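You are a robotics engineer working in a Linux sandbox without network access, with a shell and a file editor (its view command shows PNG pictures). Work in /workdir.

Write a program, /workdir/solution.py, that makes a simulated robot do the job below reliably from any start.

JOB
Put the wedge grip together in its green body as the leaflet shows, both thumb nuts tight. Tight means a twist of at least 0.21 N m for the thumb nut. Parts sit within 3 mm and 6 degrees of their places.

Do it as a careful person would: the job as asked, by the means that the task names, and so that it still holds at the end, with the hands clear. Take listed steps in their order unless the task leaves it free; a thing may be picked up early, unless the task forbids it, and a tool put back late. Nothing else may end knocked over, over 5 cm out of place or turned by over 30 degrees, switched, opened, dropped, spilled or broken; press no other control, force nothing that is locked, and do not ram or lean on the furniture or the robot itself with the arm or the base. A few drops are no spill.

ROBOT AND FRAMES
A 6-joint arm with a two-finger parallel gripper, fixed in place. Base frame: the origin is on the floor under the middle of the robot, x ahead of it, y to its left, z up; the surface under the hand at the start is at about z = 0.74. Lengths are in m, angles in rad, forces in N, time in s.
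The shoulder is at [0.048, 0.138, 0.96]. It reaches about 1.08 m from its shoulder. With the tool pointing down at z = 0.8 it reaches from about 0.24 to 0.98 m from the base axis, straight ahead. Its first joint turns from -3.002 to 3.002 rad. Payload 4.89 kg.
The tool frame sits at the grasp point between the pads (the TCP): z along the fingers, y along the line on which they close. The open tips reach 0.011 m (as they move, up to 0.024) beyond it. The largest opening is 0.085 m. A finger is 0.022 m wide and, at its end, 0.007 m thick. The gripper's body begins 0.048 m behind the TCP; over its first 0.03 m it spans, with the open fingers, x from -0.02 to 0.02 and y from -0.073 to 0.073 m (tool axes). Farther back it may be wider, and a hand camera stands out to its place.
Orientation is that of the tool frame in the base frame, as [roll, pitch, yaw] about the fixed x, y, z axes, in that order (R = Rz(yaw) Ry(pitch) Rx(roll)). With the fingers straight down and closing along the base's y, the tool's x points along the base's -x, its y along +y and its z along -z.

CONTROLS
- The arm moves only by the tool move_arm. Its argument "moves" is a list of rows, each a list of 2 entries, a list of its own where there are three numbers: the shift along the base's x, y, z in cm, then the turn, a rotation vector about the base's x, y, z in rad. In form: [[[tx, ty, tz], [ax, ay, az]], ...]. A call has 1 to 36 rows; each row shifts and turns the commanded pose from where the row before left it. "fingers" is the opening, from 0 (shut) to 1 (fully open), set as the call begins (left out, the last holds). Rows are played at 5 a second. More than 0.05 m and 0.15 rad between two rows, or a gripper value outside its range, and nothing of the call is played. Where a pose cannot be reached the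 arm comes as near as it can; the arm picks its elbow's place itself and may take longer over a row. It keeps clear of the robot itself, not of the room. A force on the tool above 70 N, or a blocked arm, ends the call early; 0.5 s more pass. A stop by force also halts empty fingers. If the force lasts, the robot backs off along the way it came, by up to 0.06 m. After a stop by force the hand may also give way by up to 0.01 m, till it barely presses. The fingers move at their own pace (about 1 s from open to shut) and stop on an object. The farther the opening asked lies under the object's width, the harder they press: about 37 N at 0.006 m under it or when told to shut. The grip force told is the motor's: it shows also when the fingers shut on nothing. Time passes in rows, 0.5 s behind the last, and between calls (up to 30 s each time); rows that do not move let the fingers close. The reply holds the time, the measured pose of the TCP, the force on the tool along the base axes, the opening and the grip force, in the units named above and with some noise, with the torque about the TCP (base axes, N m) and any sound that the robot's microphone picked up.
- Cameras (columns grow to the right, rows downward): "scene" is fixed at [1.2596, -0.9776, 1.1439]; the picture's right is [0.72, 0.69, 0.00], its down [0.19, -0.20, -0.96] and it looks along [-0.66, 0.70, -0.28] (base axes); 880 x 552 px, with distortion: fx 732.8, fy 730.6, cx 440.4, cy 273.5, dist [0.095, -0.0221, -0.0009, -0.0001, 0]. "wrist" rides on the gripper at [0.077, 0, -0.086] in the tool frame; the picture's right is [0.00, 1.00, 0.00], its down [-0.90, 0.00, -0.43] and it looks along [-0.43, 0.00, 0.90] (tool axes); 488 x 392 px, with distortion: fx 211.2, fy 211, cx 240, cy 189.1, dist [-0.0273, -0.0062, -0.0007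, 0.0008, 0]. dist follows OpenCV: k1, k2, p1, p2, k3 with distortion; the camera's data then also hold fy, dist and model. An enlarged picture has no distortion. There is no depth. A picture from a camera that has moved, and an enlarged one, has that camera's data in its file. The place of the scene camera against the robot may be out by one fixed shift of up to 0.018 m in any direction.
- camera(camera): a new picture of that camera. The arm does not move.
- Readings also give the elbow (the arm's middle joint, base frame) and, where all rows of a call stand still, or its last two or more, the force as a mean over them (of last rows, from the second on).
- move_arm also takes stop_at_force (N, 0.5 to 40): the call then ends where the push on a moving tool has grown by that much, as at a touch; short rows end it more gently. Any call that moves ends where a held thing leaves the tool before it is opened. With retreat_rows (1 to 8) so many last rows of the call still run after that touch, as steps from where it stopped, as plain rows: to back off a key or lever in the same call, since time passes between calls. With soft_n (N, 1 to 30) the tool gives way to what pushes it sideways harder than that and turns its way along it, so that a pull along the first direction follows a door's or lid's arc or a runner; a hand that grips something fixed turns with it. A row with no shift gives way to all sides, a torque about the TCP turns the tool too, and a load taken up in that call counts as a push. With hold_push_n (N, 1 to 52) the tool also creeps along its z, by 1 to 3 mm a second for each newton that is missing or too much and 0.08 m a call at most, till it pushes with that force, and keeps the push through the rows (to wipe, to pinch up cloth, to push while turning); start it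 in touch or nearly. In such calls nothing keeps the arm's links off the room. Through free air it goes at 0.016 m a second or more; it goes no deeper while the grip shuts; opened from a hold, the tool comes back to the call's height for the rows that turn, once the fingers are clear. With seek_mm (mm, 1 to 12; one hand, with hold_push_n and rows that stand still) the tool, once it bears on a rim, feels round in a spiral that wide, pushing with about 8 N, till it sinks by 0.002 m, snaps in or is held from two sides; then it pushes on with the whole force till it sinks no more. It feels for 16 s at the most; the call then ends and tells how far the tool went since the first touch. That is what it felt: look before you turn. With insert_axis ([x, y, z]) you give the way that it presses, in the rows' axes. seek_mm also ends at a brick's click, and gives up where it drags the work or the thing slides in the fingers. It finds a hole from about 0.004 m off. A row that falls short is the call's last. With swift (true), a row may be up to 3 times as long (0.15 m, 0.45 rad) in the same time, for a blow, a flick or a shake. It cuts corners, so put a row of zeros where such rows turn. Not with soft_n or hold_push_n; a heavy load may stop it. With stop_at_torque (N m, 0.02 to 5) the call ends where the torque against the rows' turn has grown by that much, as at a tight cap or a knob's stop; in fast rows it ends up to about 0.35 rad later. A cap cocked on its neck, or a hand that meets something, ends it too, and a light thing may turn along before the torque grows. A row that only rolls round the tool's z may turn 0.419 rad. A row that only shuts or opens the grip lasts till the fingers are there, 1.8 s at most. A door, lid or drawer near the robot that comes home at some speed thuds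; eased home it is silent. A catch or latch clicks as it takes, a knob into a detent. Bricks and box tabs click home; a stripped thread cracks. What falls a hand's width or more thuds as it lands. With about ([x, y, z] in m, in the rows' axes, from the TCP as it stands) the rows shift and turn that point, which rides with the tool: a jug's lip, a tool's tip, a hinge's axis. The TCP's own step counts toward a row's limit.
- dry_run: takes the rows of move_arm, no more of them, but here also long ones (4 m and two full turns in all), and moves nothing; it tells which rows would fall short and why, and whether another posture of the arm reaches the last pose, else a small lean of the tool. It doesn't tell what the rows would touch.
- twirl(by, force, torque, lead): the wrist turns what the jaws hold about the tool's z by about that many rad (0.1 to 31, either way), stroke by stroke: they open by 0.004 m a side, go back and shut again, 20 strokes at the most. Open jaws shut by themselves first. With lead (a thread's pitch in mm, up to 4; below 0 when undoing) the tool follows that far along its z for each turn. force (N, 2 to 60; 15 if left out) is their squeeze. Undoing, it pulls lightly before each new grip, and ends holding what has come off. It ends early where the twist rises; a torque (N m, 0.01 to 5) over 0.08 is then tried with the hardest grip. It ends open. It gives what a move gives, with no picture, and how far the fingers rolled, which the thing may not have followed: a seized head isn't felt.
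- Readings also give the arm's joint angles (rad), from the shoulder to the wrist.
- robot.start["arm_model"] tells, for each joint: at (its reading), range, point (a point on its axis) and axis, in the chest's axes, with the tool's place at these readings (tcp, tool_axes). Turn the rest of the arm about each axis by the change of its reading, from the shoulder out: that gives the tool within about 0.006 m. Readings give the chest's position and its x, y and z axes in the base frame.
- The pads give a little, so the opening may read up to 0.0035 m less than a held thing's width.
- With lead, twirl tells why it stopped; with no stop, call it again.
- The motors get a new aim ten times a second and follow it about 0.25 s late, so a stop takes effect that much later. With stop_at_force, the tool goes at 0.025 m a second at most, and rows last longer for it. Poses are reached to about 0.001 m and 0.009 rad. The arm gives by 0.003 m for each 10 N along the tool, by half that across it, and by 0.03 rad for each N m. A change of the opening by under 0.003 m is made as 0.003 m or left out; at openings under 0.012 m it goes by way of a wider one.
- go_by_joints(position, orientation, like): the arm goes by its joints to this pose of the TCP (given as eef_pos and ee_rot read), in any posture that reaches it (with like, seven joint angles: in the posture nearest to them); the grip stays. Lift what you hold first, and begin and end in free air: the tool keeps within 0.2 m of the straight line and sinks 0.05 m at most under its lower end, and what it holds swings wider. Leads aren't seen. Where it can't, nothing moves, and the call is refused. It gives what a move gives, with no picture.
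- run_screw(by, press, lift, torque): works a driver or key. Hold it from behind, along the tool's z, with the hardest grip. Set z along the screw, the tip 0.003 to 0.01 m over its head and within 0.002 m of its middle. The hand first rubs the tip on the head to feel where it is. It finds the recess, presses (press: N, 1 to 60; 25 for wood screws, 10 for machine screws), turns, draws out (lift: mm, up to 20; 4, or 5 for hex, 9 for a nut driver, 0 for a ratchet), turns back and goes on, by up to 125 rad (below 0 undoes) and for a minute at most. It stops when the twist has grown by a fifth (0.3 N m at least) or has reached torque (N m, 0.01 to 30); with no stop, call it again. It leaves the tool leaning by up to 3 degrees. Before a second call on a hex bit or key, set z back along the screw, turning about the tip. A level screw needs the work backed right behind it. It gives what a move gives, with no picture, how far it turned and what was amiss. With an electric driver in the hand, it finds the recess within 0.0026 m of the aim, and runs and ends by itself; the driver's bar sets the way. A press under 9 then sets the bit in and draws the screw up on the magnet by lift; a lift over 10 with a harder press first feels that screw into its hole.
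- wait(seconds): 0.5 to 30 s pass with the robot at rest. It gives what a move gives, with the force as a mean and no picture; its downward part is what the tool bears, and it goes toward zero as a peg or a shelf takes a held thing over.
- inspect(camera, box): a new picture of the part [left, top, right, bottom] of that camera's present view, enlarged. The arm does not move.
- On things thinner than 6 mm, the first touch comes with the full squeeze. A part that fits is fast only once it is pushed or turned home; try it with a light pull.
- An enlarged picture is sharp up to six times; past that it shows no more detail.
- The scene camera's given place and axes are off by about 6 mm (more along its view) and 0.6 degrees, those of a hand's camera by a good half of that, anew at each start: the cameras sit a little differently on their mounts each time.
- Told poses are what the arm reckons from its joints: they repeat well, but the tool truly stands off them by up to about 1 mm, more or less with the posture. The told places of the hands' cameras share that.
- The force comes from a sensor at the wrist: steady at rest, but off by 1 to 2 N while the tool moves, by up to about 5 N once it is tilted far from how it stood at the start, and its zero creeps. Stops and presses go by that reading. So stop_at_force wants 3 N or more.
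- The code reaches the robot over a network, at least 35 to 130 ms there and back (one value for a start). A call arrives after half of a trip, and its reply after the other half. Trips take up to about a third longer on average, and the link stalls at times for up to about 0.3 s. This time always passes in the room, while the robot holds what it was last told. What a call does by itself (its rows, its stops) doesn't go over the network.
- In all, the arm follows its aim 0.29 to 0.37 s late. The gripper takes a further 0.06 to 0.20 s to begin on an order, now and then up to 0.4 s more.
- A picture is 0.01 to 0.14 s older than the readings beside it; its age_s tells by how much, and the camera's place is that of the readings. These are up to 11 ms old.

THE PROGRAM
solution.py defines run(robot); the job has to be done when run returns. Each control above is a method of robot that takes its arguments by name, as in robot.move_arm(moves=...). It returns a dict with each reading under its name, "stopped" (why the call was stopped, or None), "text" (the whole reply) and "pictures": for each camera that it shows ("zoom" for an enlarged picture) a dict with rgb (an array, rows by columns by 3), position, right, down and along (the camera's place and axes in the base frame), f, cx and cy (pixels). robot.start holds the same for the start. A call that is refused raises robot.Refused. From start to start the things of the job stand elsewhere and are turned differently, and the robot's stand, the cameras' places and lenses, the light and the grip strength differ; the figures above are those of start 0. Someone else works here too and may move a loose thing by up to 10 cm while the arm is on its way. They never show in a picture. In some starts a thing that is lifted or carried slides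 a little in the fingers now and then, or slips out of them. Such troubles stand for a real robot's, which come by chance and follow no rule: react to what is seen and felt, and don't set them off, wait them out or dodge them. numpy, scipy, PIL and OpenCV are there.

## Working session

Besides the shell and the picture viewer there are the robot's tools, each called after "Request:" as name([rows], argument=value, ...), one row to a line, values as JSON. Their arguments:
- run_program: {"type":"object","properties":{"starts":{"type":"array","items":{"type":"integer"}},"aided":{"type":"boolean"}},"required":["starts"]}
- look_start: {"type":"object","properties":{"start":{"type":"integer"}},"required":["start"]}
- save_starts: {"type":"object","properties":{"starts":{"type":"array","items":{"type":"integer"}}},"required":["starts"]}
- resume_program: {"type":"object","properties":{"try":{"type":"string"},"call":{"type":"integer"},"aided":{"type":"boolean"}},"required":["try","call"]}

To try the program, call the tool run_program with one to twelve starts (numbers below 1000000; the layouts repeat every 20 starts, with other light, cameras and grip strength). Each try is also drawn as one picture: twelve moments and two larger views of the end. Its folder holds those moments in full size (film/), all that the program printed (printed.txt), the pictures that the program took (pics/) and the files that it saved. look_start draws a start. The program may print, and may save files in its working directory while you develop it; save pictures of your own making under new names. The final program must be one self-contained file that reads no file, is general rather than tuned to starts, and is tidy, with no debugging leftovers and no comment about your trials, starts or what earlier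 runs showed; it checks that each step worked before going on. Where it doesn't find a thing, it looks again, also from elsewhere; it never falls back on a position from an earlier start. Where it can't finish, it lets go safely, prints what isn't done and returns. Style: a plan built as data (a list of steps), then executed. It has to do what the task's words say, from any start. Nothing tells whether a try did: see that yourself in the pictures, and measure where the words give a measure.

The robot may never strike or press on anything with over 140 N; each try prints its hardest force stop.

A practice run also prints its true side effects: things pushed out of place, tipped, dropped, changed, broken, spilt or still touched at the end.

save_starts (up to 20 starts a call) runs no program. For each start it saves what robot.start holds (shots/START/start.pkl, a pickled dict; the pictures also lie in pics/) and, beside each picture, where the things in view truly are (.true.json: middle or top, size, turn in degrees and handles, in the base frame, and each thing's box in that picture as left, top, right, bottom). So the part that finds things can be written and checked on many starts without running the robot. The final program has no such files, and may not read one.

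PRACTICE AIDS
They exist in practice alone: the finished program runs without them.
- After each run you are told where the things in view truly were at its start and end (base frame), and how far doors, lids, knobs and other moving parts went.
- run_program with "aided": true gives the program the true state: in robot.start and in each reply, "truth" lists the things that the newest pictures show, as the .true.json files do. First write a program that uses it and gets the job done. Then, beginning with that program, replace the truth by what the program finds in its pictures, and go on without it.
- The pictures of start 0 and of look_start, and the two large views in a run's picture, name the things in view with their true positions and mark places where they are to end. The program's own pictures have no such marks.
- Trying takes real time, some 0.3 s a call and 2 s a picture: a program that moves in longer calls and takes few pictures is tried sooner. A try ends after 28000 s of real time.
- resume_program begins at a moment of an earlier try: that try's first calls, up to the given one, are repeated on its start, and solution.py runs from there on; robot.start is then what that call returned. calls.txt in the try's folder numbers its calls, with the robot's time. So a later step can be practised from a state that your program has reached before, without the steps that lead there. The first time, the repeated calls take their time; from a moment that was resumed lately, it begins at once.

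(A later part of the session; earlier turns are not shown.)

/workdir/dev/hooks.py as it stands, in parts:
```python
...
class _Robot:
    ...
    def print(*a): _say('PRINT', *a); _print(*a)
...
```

View /tmp/v.png

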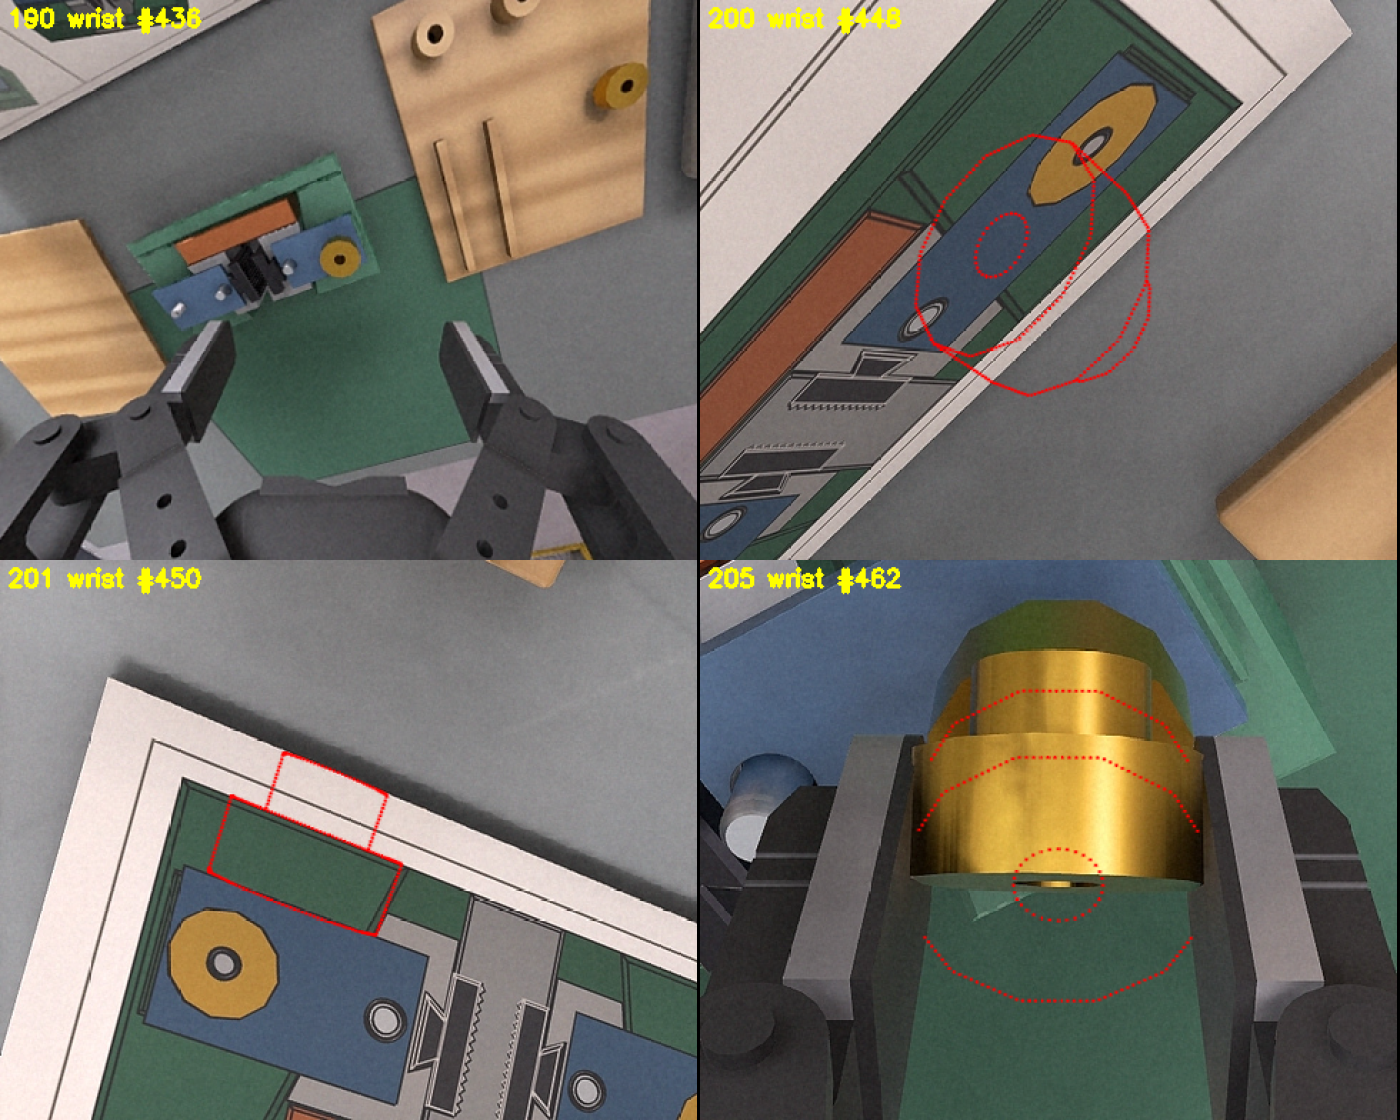

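```bash
cd /workdir && cat > solution.py <<'E'
def run(robot):
    r = robot.wait(seconds=0.5)
    print(r["text"])
    robot.camera(camera="scene")
E
```

```text
(no output)
```

Request:
resume_program(try="030_start3", call=496, aided=true)

```text
start 3: the program ran to its end; ended at 913 s after 2 calls; force stops 0; side effects: wg nut1 is still touched; picture: runs/031_start3/film.png
truly, at the start (base frame, m): pusher block middle [0.688, 0.195, 0.765], turned 124.0 degrees; jaw carrier middle [0.786, 0.118, 0.765], turned -56.0 degrees; toothed jaw middle [0.576, 0.206, 0.759], turned -139.0 degrees; jaw carrier middle [0.942, 0.171, 0.759], turned 47.0 degrees; toothed jaw middle [0.798, 0.223, 0.767], turned -75.0 degrees; guide pin middle [0.357, 0.421, 0.773], turned 135.0 degrees; keeper plate middle [0.472, 0.55, 0.76], turned -45.0 degrees; guide pin middle [0.315, 0.463, 0.773], turned 135.0 degrees; keeper plate middle [0.419, 0.497, 0.76], turned 135.0 degrees; thumb nut middle [0.394, 0.605, 0.758], turned 116.0 degrees; thumb nut middle [0.33, 0.567, 0.758], turned 91.0 degrees; wedge grip leaflet middle [0.371, 0.171, 0.873], turned 134.0 degrees; grip body middle [0.565, 0.353, 0.774], turned 135.0 degrees; jaw board middle [0.764, 0.172, 0.744], turned 124.0 degrees
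truly, at the end (base frame, m): pusher block middle [0.544, 0.332, 0.773], turned 135.0 degrees; jaw carrier middle [0.598, 0.336, 0.773], turned -45.0 degrees; keeper plate middle [0.614, 0.319, 0.793], turned -45.0 degrees; keeper plate middle [0.531, 0.403, 0.793], turned 135.0 degrees; thumb nut middle [0.518, 0.416, 0.814], turned 89.0 degrees; thumb nut middle [0.65, 0.49, 0.763], turned -30.0 degrees; grip body middle [0.565, 0.353, 0.774], turned 135.0 degrees; pin board middle [0.378, 0.527, 0.754], turned 135.0 degrees; jaw board middle [0.764, 0.172, 0.744], turned 124.0 degrees; wedge grip leaflet middle [0.371, 0.171, 0.873], turned 134.0 degrees
time: 913.2
eef_pos: [0.6365, 0.4917, 0.7804]
ee_rot: [3.123, 0.817, 2.995]
ft_force: [-2.1, 1.0, 0.2]
mean force: [-1.95, 0.91, 0.07]
wrist_torque: [0.02, -0.12, -0.08]
gripper_width: 0.0276
grip_force: 32.9
joint angles: [0.7, 0.929, 0.0, 1.63, 3.189, 2.133, 0.649]
elbow: [0.3161, 0.225, 1.2139]
chest position: [0.0, -0.0001, 0.9598]
chest axes: [[1.0, 0.0, 0.0], [0.0, 1.0, 0.0], [0.0, 0.0, 1.0]]
hardest press of base, trunk or arm so far: 78 N
stops so far: 1
```

```bash
cd /workdir; ls; ls runs | tail -5; ls runs/031_start3 runs/031_start3/pics; wc -l src/*.py; cat solution.py | head
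```

```text
dev
pics
runs
shots
solution.py
src
start0
tools
view
029_start11
029_start18
030_start13
030_start3
031_start3
runs/031_start3:
calls.txt
film
film.png
pics
printed.txt
solution.py

runs/031_start3/pics:
547_scene.json
547_scene.png
   207 src/10_geom.py
    69 src/20_models.py
   148 src/25_kinds.py
   255 src/30_vision.py
   222 src/40_arm.py
    50 src/45_eyes.py
   539 src/50_find.py
   165 src/60_grasp.py
   342 src/70_job.py
    32 src/80_plan.py
  2029 total
def run(robot):
    r = robot.wait(seconds=0.5)
    print(r["text"])
    robot.camera(camera="scene")
```

```bash
cd /workdir; cat src/10_geom.py src/25_kinds.py src/40_arm.py
```

```text
import collections
import functools
import itertools

import cv2
import numpy as np
from scipy.ndimage import gaussian_filter, minimum_filter
from scipy.spatial import ConvexHull
from scipy.spatial.transform import Rotation

MM = 0.001
EX, EY, EZ = np.eye(3)


# ---------------------------------------------------------------- poses

def rot(vector):
    return Rotation.from_rotvec(vector).as_matrix()


def rotvec(R):
    return Rotation.from_matrix(R).as_rotvec()


def pose(p=(0, 0, 0), R=None):
    T = np.eye(4)
    T[:3, 3] = p
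    if R is not None:
        T[:3, :3] = R
    return T


def inv(T):
    return pose(-T[:3, :3].T @ T[:3, 3], T[:3, :3].T)


def apply(T, points):
    return np.asarray(points) @ T[:3, :3].T + T[:3, 3]


def shifted(T, shift):
    return pose(T[:3, 3] + shift, T[:3, :3])


def turned(T, vector, about):
    R = rot(vector)
    return pose(about + R @ (T[:3, 3] - about), R @ T[:3, :3])


def unit(v):
    return v / np.maximum(np.linalg.norm(v, axis=-1, keepdims=True), 1e-12)


def cross(a, b):
    return np.array([a[1] * b[2] - a[2] * b[1], a[2] * b[0] - a[0] * b[2], a[0] * b[1] - a[1] * b[0]])


def angle_between(A, B):
    return float(np.arccos(np.clip((np.trace(A[:3, :3].T @ B[:3, :3]) - 1) / 2, -1, 1)))


def distance(A, B):
    return float(np.linalg.norm(A[:3, 3] - B[:3, 3]))


def alike(A, B, shift, turn):
    return distance(A, B) < shift and angle_between(A, B) < turn


# ---------------------------------------------------------------- solids

class Hull:
    """A convex solid: its corners, and its faces as normals and offsets."""

    def __init__(self, corners, planes=None):
        self.corners = np.asarray(corners, float)
        if planes is None:
            planes = ConvexHull(self.corners).equations
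            planes = planes[np.unique(planes.round(6), axis=0, return_index=True)[1]]
        self.planes = planes
        self.middle = (self.corners.min(0) + self.corners.max(0)) / 2
        self.radius = np.linalg.norm(self.corners - self.middle, axis=1).max()
        self.is_box = len(planes) == 6 and abs(np.abs(planes[:, :3] @ planes[:, :3].T).sum() - 12) < 1e-3

    def at(self, T):
        normals = self.planes[:, :3] @ T[:3, :3].T
        return Hull(apply(T, self.corners), np.c_[normals, self.planes[:, 3] - normals @ T[:3, 3]])

    def gap(self, points):
        """How far the points are outside (exact for a box, else a lower bound); negative inside."""
        beyond = points @ self.planes[:, :3].T + self.planes[:, 3]
        most = beyond.max(-1)
        if self.is_box:
            return np.where(most > 0, np.linalg.norm(np.maximum(beyond, 0), axis=-1), most)
        return most

    def in_way(self, middle, radius, eye):
        """Whether the solid might stand between a ball and the eye."""
        way = eye - middle
        off = self.middle - middle
        share = min(max(off @ way / (way @ way), 0), 1)
        off = off - way * share
        if off @ off > (1.1 * self.radius + 1.1 * radius * (1 - share)) ** 2:
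            return False
        normals, offsets = self.planes[:, :3], self.planes[:, 3]
        return not np.any((normals @ middle + offsets > radius) & (normals @ eye + offsets > 0))

    def hides(self, points, eye):
        """Whether the solid stands between each point and the eye."""
        start = points @ self.planes[:, :3].T + self.planes[:, 3]
        slope = self.planes[:, :3] @ eye + self.planes[:, 3] - start
        cross = -start / np.where(np.abs(slope) < 1e-12, 1e-12, slope)
        enter = np.where(slope < -1e-12, cross, 0).max(1)
        leave = np.where(slope >= -1e-12, cross, 1).min(1)
        return np.maximum(enter, 0) < np.minimum(leave, 1)

    def edges(self):
        """Each edge as its two ends and the normals of the two faces that meet in it."""
        touch = np.abs(self.corners @ self.planes[:, :3].T + self.planes[:, 3]) < 1e-6
        shared = touch.T.astype(int) @ touch
        for i, j in zip(*np.nonzero(np.triu(shared, 1) == 2)):
            a, b = self.corners[touch[:, i] & touch[:, j]]
            yield a, b, self.planes[i, :3], self.planes[j, :3]


def rectangle(x0, x1, y0, y1):
    return np.array([(x0, y0), (x1, y0), (x1, y1), (x0, y1)], float)


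def circle(x, y, r, n=32):
    a = (np.arange(n) + 0.5) * 2 * np.pi / n
    return np.c_[x + r * np.cos(a), y + r * np.sin(a)]


def outward(outline):
    """The outward normal of each side of an outline."""
    side = np.roll(outline, -1, 0) - outline
    area = np.sum(outline[:, 0] * side[:, 1] - outline[:, 1] * side[:, 0])
    return unit(np.c_[side[:, 1], -side[:, 0]]) * np.sign(area)


def prism(outline, z0, z1, top=0.0, foot=0.0):
    """An upright convex prism, in mm, with a chamfer round its top and its foot."""
    outline = np.asarray(outline, float)
    n = outward(outline)
    before = np.roll(n, 1, 0)
    mitre = (n + before) / (1 + np.sum(n * before, 1, keepdims=True))
    rings = {(z0, foot), (z0 + foot, 0), (z1 - top, 0), (z1, top)}
    return Hull(np.vstack([np.c_[outline - c * mitre, np.full(len(outline), z)] for z, c in sorted(rings)]) * MM)


def box(x0, x1, y0, y1, z0, z1, top=0.0, foot=0.0):
    return prism(rectangle(x0, x1, y0, y1), z0, z1, top, foot)


def outline_edges(outline, z0, z1, hole=False):
    """The edges of an upright prism of any outline, or the rims of a hole; in mm."""
    outline = np.asarray(outline, float)
    n = np.c_[outward(outline), np.zeros(len(outline))] * (-1 if hole else 1)
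    for i, (a, b) in enumerate(zip(outline, np.roll(outline, -1, 0))):
        for z, face in ((z0, -EZ), (z1, EZ)):
            yield np.r_[a, z] * MM, np.r_[b, z] * MM, face, face if hole else n[i]
        if not hole:
            yield np.r_[a, z0] * MM, np.r_[a, z1] * MM, n[i - 1], n[i]


class Shape:
    """A rigid thing: convex pieces, and points along the edges that a camera may see."""

    def __init__(self, hulls, edges=None, holes=(), step=1.2 * MM):
        self.hulls, self.step = hulls, step
        self.corners = np.vstack([h.corners for h in hulls])
        self.middle = (self.corners.min(0) + self.corners.max(0)) / 2
        self.radius = np.linalg.norm(self.corners - self.middle, axis=1).max()
        edges = [e for h in hulls for e in h.edges()] if edges is None else list(edges)
        rows = []
        for a, b, n1, n2 in edges + list(holes):
            count = max(1, int(np.linalg.norm(b - a) / step))
            for share in (np.arange(count) + 0.5) / count:
                rows.append(np.r_[a + share * (b - a), unit(b - a), n1, n2])
        rows = np.random.default_rng(0).permutation(rows)
        lifted = rows[:, :3] + 0.1 * MM * unit(rows[:, 6:9] + rows[:, 9:12])
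        open_air = np.min([h.gap(lifted) for h in hulls], 0) > 0.01 * MM
        rows, self.lifted = rows[open_air], lifted[open_air]
        self.points, self.tangents, self.n1, self.n2 = (rows[:, i:i + 3] for i in (0, 3, 6, 9))
        bend = np.sum(self.n1 * self.n2, 1)
        self.smooth = (bend > 0.8) & (bend < 0.99999)
        cells = np.floor(np.vstack([self.corners, self.points]) / (3.5 * step))
        self.frame = np.vstack([self.corners, self.points])[np.unique(cells, axis=0, return_index=True)[1]]

    def at(self, T):
        return [h.at(T) for h in self.hulls]

    def visible(self, T, eye, screens=(), most=None):
        """The edge points that an eye sees, and which of them lie on the outline."""
        local = apply(inv(T), eye)
        ray = unit(local - self.points)
        a, b = np.sum(ray * self.n1, 1), np.sum(ray * self.n2, 1)
        rim = a * b < 0
        index = np.nonzero((np.maximum(a, b) > 0.0) & (rim | ~self.smooth))[0][:most]
        for hull in self.hulls:
            index = index[~hull.hides(self.lifted[index], local)]
        middle = apply(T, self.middle)
        for hull in screens:
            if hull.in_way(middle, self.radius, eye):
                index = index[~hull.hides(apply(T, self.lifted[index]), eye)]
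        return index, rim[index]


Grasp = collections.namedtuple("Grasp", "pose width cost")


def grasps(point, ahead, across, width, cost=0.0):
    """The two grasps, in a part's frame, with the middle of the finger tips at a point; in mm."""
    return [Grasp(pose(np.array(point) * MM - tip(width * MM) * ahead, np.c_[cross(y, ahead), y, ahead]), width * MM, cost)
            for y in (across, -across)]


class Kind:
    """A kind of loose part.

    turns, flip: so many turns about z, and a half turn about this axis, leave it the same;
    ups: the directions that may point up while it rests, of which the first few are usual;
    tint: its colour, by brightness and by red and blue against green, all beside the table's;
    holds: the grasps with which it can be seated;
    pinches: other ways to take it, as the line of closing and the box between two faces, in mm;
    twist: how far it may turn about the tool's axis as the fingers shut;
    rides: how far over its seat it may still be when it is let go or screwed down.
    """

    def __init__(self, name, count, shape, turns, flip, ups, usual, tint, holds, pinches, twist=0.03, rides=0.0):
        self.name, self.count, self.shape, self.ups, self.usual = name, count, shape, ups, usual
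        self.tint, self.holds, self.pinches, self.twist, self.rides = tint, holds, pinches, twist, rides
        self.spins = max(turns // 2, 1)
        self.same = [rot(2 * np.pi * k / turns * EZ) for k in range(turns)]
        if flip is not None:
            self.same += [R @ rot(np.pi * flip) for R in self.same]

    def resting(self, R, spot):
        """The pose, turned by R, with the middle over a spot and the lowest corner at its height."""
        middle = R @ self.shape.middle
        return pose(spot - [middle[0], middle[1], (self.shape.corners @ R[2]).min()], R)

    def levelled(self, R):
        """The nearest turn to R with which the part rests on a face."""
        up = max((R @ S @ up for S in self.same for up in self.ups), key=lambda up: up[2])
        return Rotation.align_vectors([EZ], [up])[0].as_matrix() @ R

    def lies(self, up):
        """The turns about the vertical that look different with this side up."""
        R = Rotation.align_vectors([EZ], [up])[0].as_matrix()
        span = 2 * np.pi / sum(np.allclose(S @ up, up) for S in self.same)
        return [rot(yaw * EZ) @ R for yaw in np.linspace(0, span, int(span * self.shape.radius / 0.009) + 1, endpoint=False)]

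    def likest(self, T, other):
        """Of the poses that look the same as T, the one nearest to the other."""
        return min((T @ pose(R=S) for S in self.same), key=lambda same: angle_between(same, other))

    def regrasps(self, T, seat):
        """For a part at T: how many regrasps it takes till it stands as in its seat, the sides up that
        are one regrasp nearer to that, and the side that is up now."""
        ups = np.unique(np.round([S @ up for S in self.same for up in self.ups], 6), axis=0)
        level = np.abs(ups @ np.transpose([S @ across for S in self.same for across, _ in self.pinches])) < 0.26
        linked = (level @ level.T) & (ups @ ups.T > -0.3)
        counts = np.where(np.max([ups @ S @ seat[2, :3] for S in self.same], 0) > 0.99, 0, 9)
        for _ in range(3):
            counts = np.minimum(counts, np.where(linked, counts + 1, 9).min(1))
        now = np.argmax(ups @ T[2, :3])
        return counts[now], ups[counts == counts[now] - 1], ups[now]

    def pinch_grasps(self):
        """Grasps from all round each pinch, the dearer the less the pads cover and the more off its middle."""
        found = []
        for across, bounds in self.pinches:
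            bounds = np.reshape(bounds, (3, 2))
            middle, width = bounds.mean(1), np.ptp(bounds, axis=1) @ across
            face = np.array(list(itertools.product(*([m] if a else np.arange(b[0] + 0.5, b[1])
                                                     for m, a, b in zip(middle, across, bounds)))))
            for angle, depth, aside in itertools.product(np.arange(24) * np.pi / 12, range(-14, 15, 2), (0, -5, 5, -10, 10)):
                ahead = rot(angle * across) @ np.roll(across, 1)
                side = cross(across, ahead)
                point = middle + depth * ahead + aside * side
                behind = (point - face) @ ahead
                under = face[(behind > 0) & (behind < 36) & (np.abs((face - point) @ side) < 11)]
                if len(under) >= 45 and behind.max() < 45:
                    found += grasps(point, ahead, across, width, 80 / len(under) + np.linalg.norm(under.mean(0) - middle) / 30)
        return found

    @functools.lru_cache(None)
    def skew_grasps(self, up):
        """Grasps from all round with this side up, also by edges, wherever the pads would bear against each other."""
        R = Rotation.align_vectors([EZ], [up])[0].as_matrix()
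        low, high = self.shape.corners.min(0), self.shape.corners.max(0)
        cells = np.stack(np.meshgrid(*(np.arange(a + 0.1 * MM, b, 1.5 * MM) for a, b in zip(low, high))), -1).reshape(-1, 3)
        depth = np.min([h.gap(cells) for h in self.shape.hulls], 0)
        centre = cells[depth < 0].mean(0)
        skin = (np.vstack([cells[(depth < 0) & (depth > -1.5 * MM)], self.shape.points]) - centre) / MM
        found = []
        for heading, tilt in itertools.product(np.radians(np.arange(0, 360, 7.5)), np.radians((0, 15, 27, 35, 41, 47))):
            axes = R.T @ rot(heading * EZ) @ rot((np.pi - tilt) * EY)
            side, across, ahead = (skin @ axes).T
            for aside, reach in itertools.product((0, -4, 4, -8, 8), ahead.min() + np.arange(7, 32, 2)):
                inside = np.minimum(11 - np.abs(side - aside), reach - ahead)
                sure, most = inside > 1.2, inside > -1.2
                if sure.sum() < 30 or np.ptp(across[most]) - np.ptp(across[sure]) > 1.2:
                    continue
                ends = across[sure].min(), across[sure].max()
                a, b = (np.c_[side, ahead][sure & (np.abs(across - end) < 0.6)] for end in ends)
                skew = np.linalg.norm(np.max([a.min(0) - b.max(0), b.min(0) - a.max(0), (0, 0)], 0)) / np.ptp(ends)
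                bearing = min(np.ptp(pad, axis=0).sum() for pad in (a, b))
                lever = abs((a.mean(0) + b.mean(0)) / 2 @ (-np.cos(tilt), np.sin(tilt)))
                if skew < 0.25 and bearing > 3 and np.ptp(ends) < 75:
                    found += grasps(centre / MM + axes @ (aside, np.mean(ends), reach), axes[:, 2], axes[:, 1], np.ptp(ends),
                                    0.4 + 2 * skew + (3 + lever) / (bearing + 3))
        return found


def carrier_holds():
    """Across the wedge with one pad flat on it, clear of the groove's mouth; from either face."""
    normal = unit(np.array([60, -15.1, 0]))
    edge = np.array([-15.9, 11.5, 0])
    width = (np.array([6.4, -30, 0]) - edge) @ normal
    middle = edge + width / 2 * normal - 11 * cross(EZ, normal)
    return [g for up in (EZ, -EZ) for g in grasps(middle + 8.5 * up, -up, normal, width)]


def grey_tint(light, red, blue):
    return (np.abs(red - 0.04) < 0.14) & (np.abs(blue) < 0.17) & (light > 0.55)


PUSHER = Kind("pusher block", 1, Shape([box(-53, 53, -10.5, 10.5, -17, 17, 1, 1)], step=MM), 2, EX, [EZ, EY, EX], 2,
              lambda light, red, blue: (red > 0.3) & (blue > -0.7),
              [g for x in (0, -12, 12) for g in grasps((x, 0, 8.5), -EZ, EY, 21, abs(x) / 20)],
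              [(EY, (-20, 20, -10.5, 10.5, -17, 17)), (EZ, (-20, 20, -10.5, 10.5, -17, 17))])
CARRIER = Kind("jaw carrier", 2, carrier_shape(), 1, None, [EZ, -EZ, EX, unit(np.array([-60, 15.1, 0])), -EY, EY], 2,
               grey_tint, carrier_holds(),
               [(EY, (-15.9, 6.4, -30, 30, -17, 17)), (EZ, (-9.5, 12, -15, 25, -17, 17))], twist=0.2)
JAW = Kind("toothed jaw", 2, jaw_shape(), 1, EX, [EZ, EX, -EX, EY], 3,
           lambda light, red, blue: (np.abs(red - 0.04) < 0.2) & (np.abs(blue - 0.04) < 0.2) & (light < 0.7),
           [g for x in (-4.6, -0.6, -8.6) for g in grasps((x, 0, 12.2), -EZ, EY, 40, abs(x + 4.6) / 20)]
           + grasps((-1.4, 0, 12.2), -EZ, EX, 15.6, 0.3),
           [(EY, (-9.2, 0, -20, 20, -19.5, 19.5)), (EZ, (-9.2, 6.4, -12, 12, -19.5, 19.5)),
            (EX, (-9.2, 6.4, -11, 11, -19.5, 19.5))], rides=0.002)
PIN = Kind("guide pin", 2, Shape([prism(circle(0, 0, 5, 24), -25, 25, 1.15, 1.15)], step=0.6 * MM), 24, EX, [EZ, EX], 1,
           grey_tint, grasps((4, 0, 11), -EZ, EY, 10), [(EY, (-4, 4, -5, 5, -25, 25))], rides=0.002)
PLATE = Kind("keeper plate", 2, plate_shape(), 1, EX, [EZ], 1,
             lambda light, red, blue: (red < -0.1) & (blue > 0.12),
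             [g for x in (27, 17, 37) for g in grasps((x, 0, -1.7), -EZ, EY, 44, abs(x - 27) / 20)],
             [(across, (-8, 62, -22, 22, -2.5, 2.5)) for across in (EY, EX, EZ)], rides=0.0015)
NUT = Kind("thumb nut", 2, nut_shape(), 12, None, [EZ, -EZ, EX, unit(np.array([9, 0, 5.8]))], 1,
           lambda light, red, blue: (blue < -0.6) | (light > 1.7) & (red < 0.1),
           grasps((0, 0, -1.5), -EZ, EY, 29),
           [(EY, (-6, 6, -14.5, 14.5, -1.5, 10.5)), (EZ, (-7, 7, -7, 7, -10.5, 10.5))], twist=0.1, rides=0.009)
KINDS = [PLATE, NUT, PIN, PUSHER, JAW, CARRIER]


# ---------------------------------------------------------------- the arm, the hand and the room round them

UPPER, FORE, WRIST, TOOL = 0.425, 0.392, 0.1, 0.242
SHOULDER_SIDE, ELBOW_SIDE, WRIST_SIDE = 0.138, 0.007, 0.134
HOUSING = Hull([(x, y, z) for x, z in circle(0, 0, 0.063, 16) for y in (0, 0.222)]
               + [(x, y, 0.13) for x, y in circle(0, SHOULDER_SIDE, 0.052, 16)])


class Trouble(Exception):
    """A step did not work, and may be tried again."""


class Impasse(Exception):
    """The job cannot go on."""


@functools.lru_cache(None)
def hand_boxes(half_mm):
    """The hand as boxes in the tool's frame (low and high corner), and all their corners."""
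    h, t = half_mm, tip(2 * half_mm * MM) / MM
    finger = [(-11, 11, h, h + 7.5, t - 38, t), (-8, 8, h + 7.5, h + 14, t - 38, t - 3),
              (-14, 14, h + 7.5, h + 22, t - 46, t - 26), (-20, 20, h + 3, h + 34, t - 64, t - 38),
              (-20, 20, 20, max(h + 34, 62), -100, t - 64)]
    rest = [(-20, 20, -40, 40, -78, -48), (-44, 44, -44, 44, -145, -72), (-60, -28, -19, 19, -120, -69),
            (40, 100, -23, 23, -125, -77)]
    rows = finger + [(x0, x1, -y1, -y0, z0, z1) for x0, x1, y0, y1, z0, z1 in finger] + rest
    boxes = np.array(rows, float).reshape(-1, 3, 2) * MM
    return boxes, np.array([corner for b in boxes for corner in itertools.product(*b)])


def hand_hulls(T, width):
    """The parts of the hand that stand in the pictures, a little larger than they are."""
    boxes, _ = hand_boxes(round(width / 2 / MM, 1))
    grown = boxes[:-1] + np.array([-0.6, 0.6]) * MM
    return [Hull(list(itertools.product(*b))).at(T) for b in grown]


class Thing:
    """A shape at a pose, and the berth to give it beyond its faces; a soft one may be brushed at need."""

    def __init__(self, shape, T, berth=0.0, soft=False):
        self.shape, self.berth, self.least = shape, berth, 2 * MM if soft else -np.inf
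        self.put(T)

    def put(self, T):
        self.T, self.hulls = pose(T[:3, 3], rot(rotvec(T[:3, :3]))), self.shape.at(T)
        self.middle, self.frame = apply(T, self.shape.middle), apply(T, self.shape.frame)

    def gap(self, points, radii=0.0):
        return max(min((h.gap(points) - radii).min() for h in self.hulls) - self.berth, self.least)


class Arm:
    """Kinematics, clearance and motion."""

    def __init__(self, robot):
        self.robot, model = robot, robot.start["arm_model"]
        self.foot = np.array(robot.start["chest position"]) + model["point"][0]
        self.ranges = np.delete(model["range"], 2, 0) + [0.06, -0.06]
        self.table = 0.74
        self.read(robot.start)
        self.aim = self.T

    def read(self, reply):
        self.T = pose(reply["eef_pos"], Rotation.from_euler("xyz", reply["ee_rot"]).as_matrix())
        self.width, self.force = reply["gripper_width"], np.array(reply["ft_force"])
        self.reply = reply

    def joints(self, T):
        """The joint angles for a pose with the elbow up; None where it is out of reach."""
        x, z = T[:3, 0], T[:3, 2]
        centre = T[:3, 3] - TOOL * z - self.foot
        if np.hypot(*centre[:2]) < 0.3:
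            return None
        q1 = np.arctan2(centre[1], centre[0]) - np.arcsin(WRIST_SIDE / np.hypot(*centre[:2]))
        out, side = np.array([(np.cos(q1), np.sin(q1), 0), (-np.sin(q1), np.cos(q1), 0)])
        link = unit(cross(z, side))
        w = centre - WRIST * link
        bend = ((w @ out) ** 2 + w[2] ** 2 - UPPER ** 2 - FORE ** 2) / (2 * UPPER * FORE)
        if abs(bend) > 0.96 or abs(z @ side) > 0.92:
            return None
        q3 = np.arccos(bend)
        q2 = np.arctan2(w @ out, w[2]) - np.arctan2(FORE * np.sin(q3), UPPER + FORE * bend)
        q = np.array([q1, q2, q3, q2 + q3 + np.arctan2(link[2], link @ out), np.arccos(z @ side),
                      np.arctan2(cross(x, link) @ z, -link @ x)])
        return q if np.all((q > self.ranges[:, 0]) & (q < self.ranges[:, 1])) else None

    def frame(self, q):
        """At these joint angles: the tool's pose, and balls that fill the links, with their radii."""
        out, side = np.array([(np.cos(q[0]), np.sin(q[0]), 0), (-np.sin(q[0]), np.cos(q[0]), 0)])
        upper, fore, link = (np.sin(a) * out + np.cos(a) * EZ for a in (q[1], q[1] + q[2], q[1] + q[2] - q[3] + np.pi / 2))
        z = np.cos(q[4]) * side + np.sin(q[4]) * cross(side, link)
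        x = -np.cos(q[5]) * link - np.sin(q[5]) * cross(z, link)
        shoulder, elbow = self.foot + SHOULDER_SIDE * side, self.foot + ELBOW_SIDE * side + UPPER * upper
        first = elbow + FORE * fore
        second = first + (WRIST_SIDE - ELBOW_SIDE) * side
        centre = second + WRIST * link
        rods = [(shoulder, shoulder + UPPER * upper, 0.0505, 30), (shoulder + 0.41 * upper + 0.014 * side, elbow, 0.081, 7),
                (elbow, first, 0.042, 16), (first, second, 0.056, 7),
                (second, centre, 0.056, 6), (centre - 0.02 * z, centre + 0.1 * z, 0.045, 6)]
        balls = np.vstack([a + np.outer(np.arange(n) / (n - 1), b - a) for a, b, _, n in rods])
        return pose(centre + TOOL * z, np.c_[x, cross(z, x), z]), balls, np.concatenate([[r] * n for _, _, r, n in rods])

    def hand_gap(self, T, width, things):
        """The least room between the hand and the table or these things."""
        boxes, corners = hand_boxes(round(width / 2 / MM, 1))
        corners = apply(T, corners)
        gap = corners[:, 2].min() - self.table
        for thing in things:
            if np.linalg.norm(thing.middle - T[:3, 3] + 0.06 * T[:3, 2]) < thing.shape.radius + 0.15:
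                local = ((thing.frame - T[:3, 3]) @ T[:3, :3])[:, None]
                beyond = np.maximum(np.maximum(boxes[..., 0] - local, local - boxes[..., 1]), 0)
                apart = np.sqrt(np.sum(beyond * beyond, 2).min()) - thing.berth
                gap = min(gap, max(apart, thing.least), thing.gap(corners))
        return gap

    def arm_gap(self, T, things):
        """The least room between the links and the table or these things; negative if out of reach."""
        q = self.joints(T)
        if q is None:
            return -1.0
        _, balls, radii = self.frame(q)
        lowest = (balls[:, 2] - radii).min()
        return min([lowest - self.table] + [t.gap(balls, radii) for t in things if t.frame[:, 2].max() > lowest - 0.05])

    def shoulder_gap(self, T, thing):
        """The room between a thing and the shoulder's housing, at this pose or as it swings round to it."""
        q = self.joints(T)
        if thing is None or q is None:
            return np.inf
        return min(HOUSING.gap((thing.frame - self.foot) @ rot((q[0] + before) * EZ) @ rot(lean * EY)).min()
                   for before, lean in ((0, q[1]), (0.2, 0), (0.4, 0)))

    def load_gap(self, load, things):
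        """The least room between a carried thing and the table or these things."""
        near = [t for t in things if np.linalg.norm(t.middle - load.middle) < t.shape.radius + load.shape.radius + 0.04]
        return min([load.frame[:, 2].min() - self.table]
                   + [min(t.gap(load.frame), max(load.gap(t.frame) - t.berth, t.least)) for t in near])

    def line(self, A, B, step=0.02):
        """Poses from A straight to B."""
        count = max(1, int(np.ceil(max(distance(A, B) / step, angle_between(A, B) / 0.12))))
        way = rotvec(B[:3, :3] @ A[:3, :3].T)
        return [pose(A[:3, 3] + s * (B[:3, 3] - A[:3, 3]), rot(s * way) @ A[:3, :3]) for s in np.arange(1, count + 1) / count]

    def arc(self, A, B, lift):
        """Poses from A to B by evenly turning joints, with the upper arm lifted by so much on the way."""
        qa, qb = self.joints(A), self.joints(B)

        def poses(count):
            return [self.frame(qa + s * (qb - qa) + np.sin(np.pi * s) * lift * np.array([0, -1, 0, -1, 0, 0]))[0]
                    for s in np.arange(count + 1) / count]

        if qa is None or qb is None:
            return self.line(A, B, 0.014)
        rough = poses(12)
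        longest = max(max(distance(P, Q) / 0.014, angle_between(P, Q) / 0.045) for P, Q in zip(rough, rough[1:]))
        return poses(int(12 * longest) + 1)[1:]

    def follow(self, poses, rest=1, **options):
        """Plays these poses as rows; tells why it was stopped, if it was."""
        rows, before = [], self.aim
        for T in poses:
            rows.append([list((T[:3, 3] - before[:3, 3]) * 100), list(rotvec(T[:3, :3] @ before[:3, :3].T))])
            before = T
        rows += [[[0, 0, 0], [0, 0, 0]]] * rest
        for first in range(0, len(rows), 36):
            self.read(self.robot.move_arm(moves=rows[first:first + 36], **options))
            if self.reply["stopped"]:
                break
        strayed = not alike(self.T, before, 6 * MM, 0.05)
        error = self.T[:3, 3] - before[:3, 3], rotvec(self.T[:3, :3] @ before[:3, :3].T)
        self.aim = self.T if self.reply["stopped"] or strayed else shifted(turned(before, 0.35 * error[1], before[:3, 3]),
                                                                           0.35 * error[0])
        return self.reply["stopped"] or ("fell short" if strayed else None)

    def fingers(self, width):
        if abs(width - self.width) > MM:
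            rows = 3 + int(abs(width - self.width) / OPEN * 5)
            self.follow([], rest=rows, fingers=float(np.clip(width / OPEN, 0, 1)))

    def straight(self, T):
        return self.follow(self.line(self.aim, T))

    def route(self, goal, things, width, load=None, floor=0.0):
        """The lowest way to the goal that keeps clear of things, as the legs up, across and down; None if there is none.

        load: the shape that is carried, and its pose in the tool's frame; floor: the least height
        at which the tool goes across, unless the goal is near.
        """
        def room(T):
            gap = self.hand_gap(T, width, things)
            return gap if load is None else min(gap, self.load_gap(Thing(load[0], T @ load[1]), things))

        def clear(T):
            return self.arm_gap(T, things) > links and \
                room(T) > min([0.012] + [gap - MM + 0.2 * distance(T, end) for end, gap in ends])

        def above(T, z, back):
            """Over T at that height, or back along the tool; drawn in toward the robot as far as the reach calls for."""
            way, inward = T[:3, 2] / min(T[2, 2], -0.5) if back else EZ, unit((self.foot - T[:3, 3]) * [1, 1, 0])
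            spots = (shifted(T, max(z - T[2, 3], 0) * (way + slope * inward)) for slope in (0, 0.3, 0.7, 1.5))
            return next((S for S in spots if self.joints(S) is not None), T)

        start = self.aim
        ends = [(start, room(start)), (goal, room(goal))]
        links = min([0.012] + [self.arm_gap(end, things) - 2 * MM for end in (start, goal)])
        near = alike(start, goal, 0.05, 0.3)
        low = max(min(start[2, 3], goal[2, 3]), 0 if near else floor)
        rises, lifts = (0, 0.02, 0.04, 0.06, 0.09, 0.12, 0.16, 0.22, 0.3), (0, 0.1, 0.25, 0.45)
        for rise, lift, *back in sorted(itertools.product(rises, lifts, (0, 1), (0, 1)), key=np.array([1, 0.6, 0.1, 0.1]).dot):
            first, last = above(start, low + rise, back[0]), above(goal, low + rise, back[1])
            legs = [self.line(start, first, 0.014), self.arc(first, last, lift), self.line(last, goal, 0.014)]
            if all(clear(T) for skip in (5, 1) for leg in legs for T in leg[::skip]):
                return legs
        return None

    def travel(self, legs, stride):
        """Goes along a route, by so many of its poses in each row."""
        return self.follow([T for leg in legs for T in leg[::-stride][::-1]])
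```

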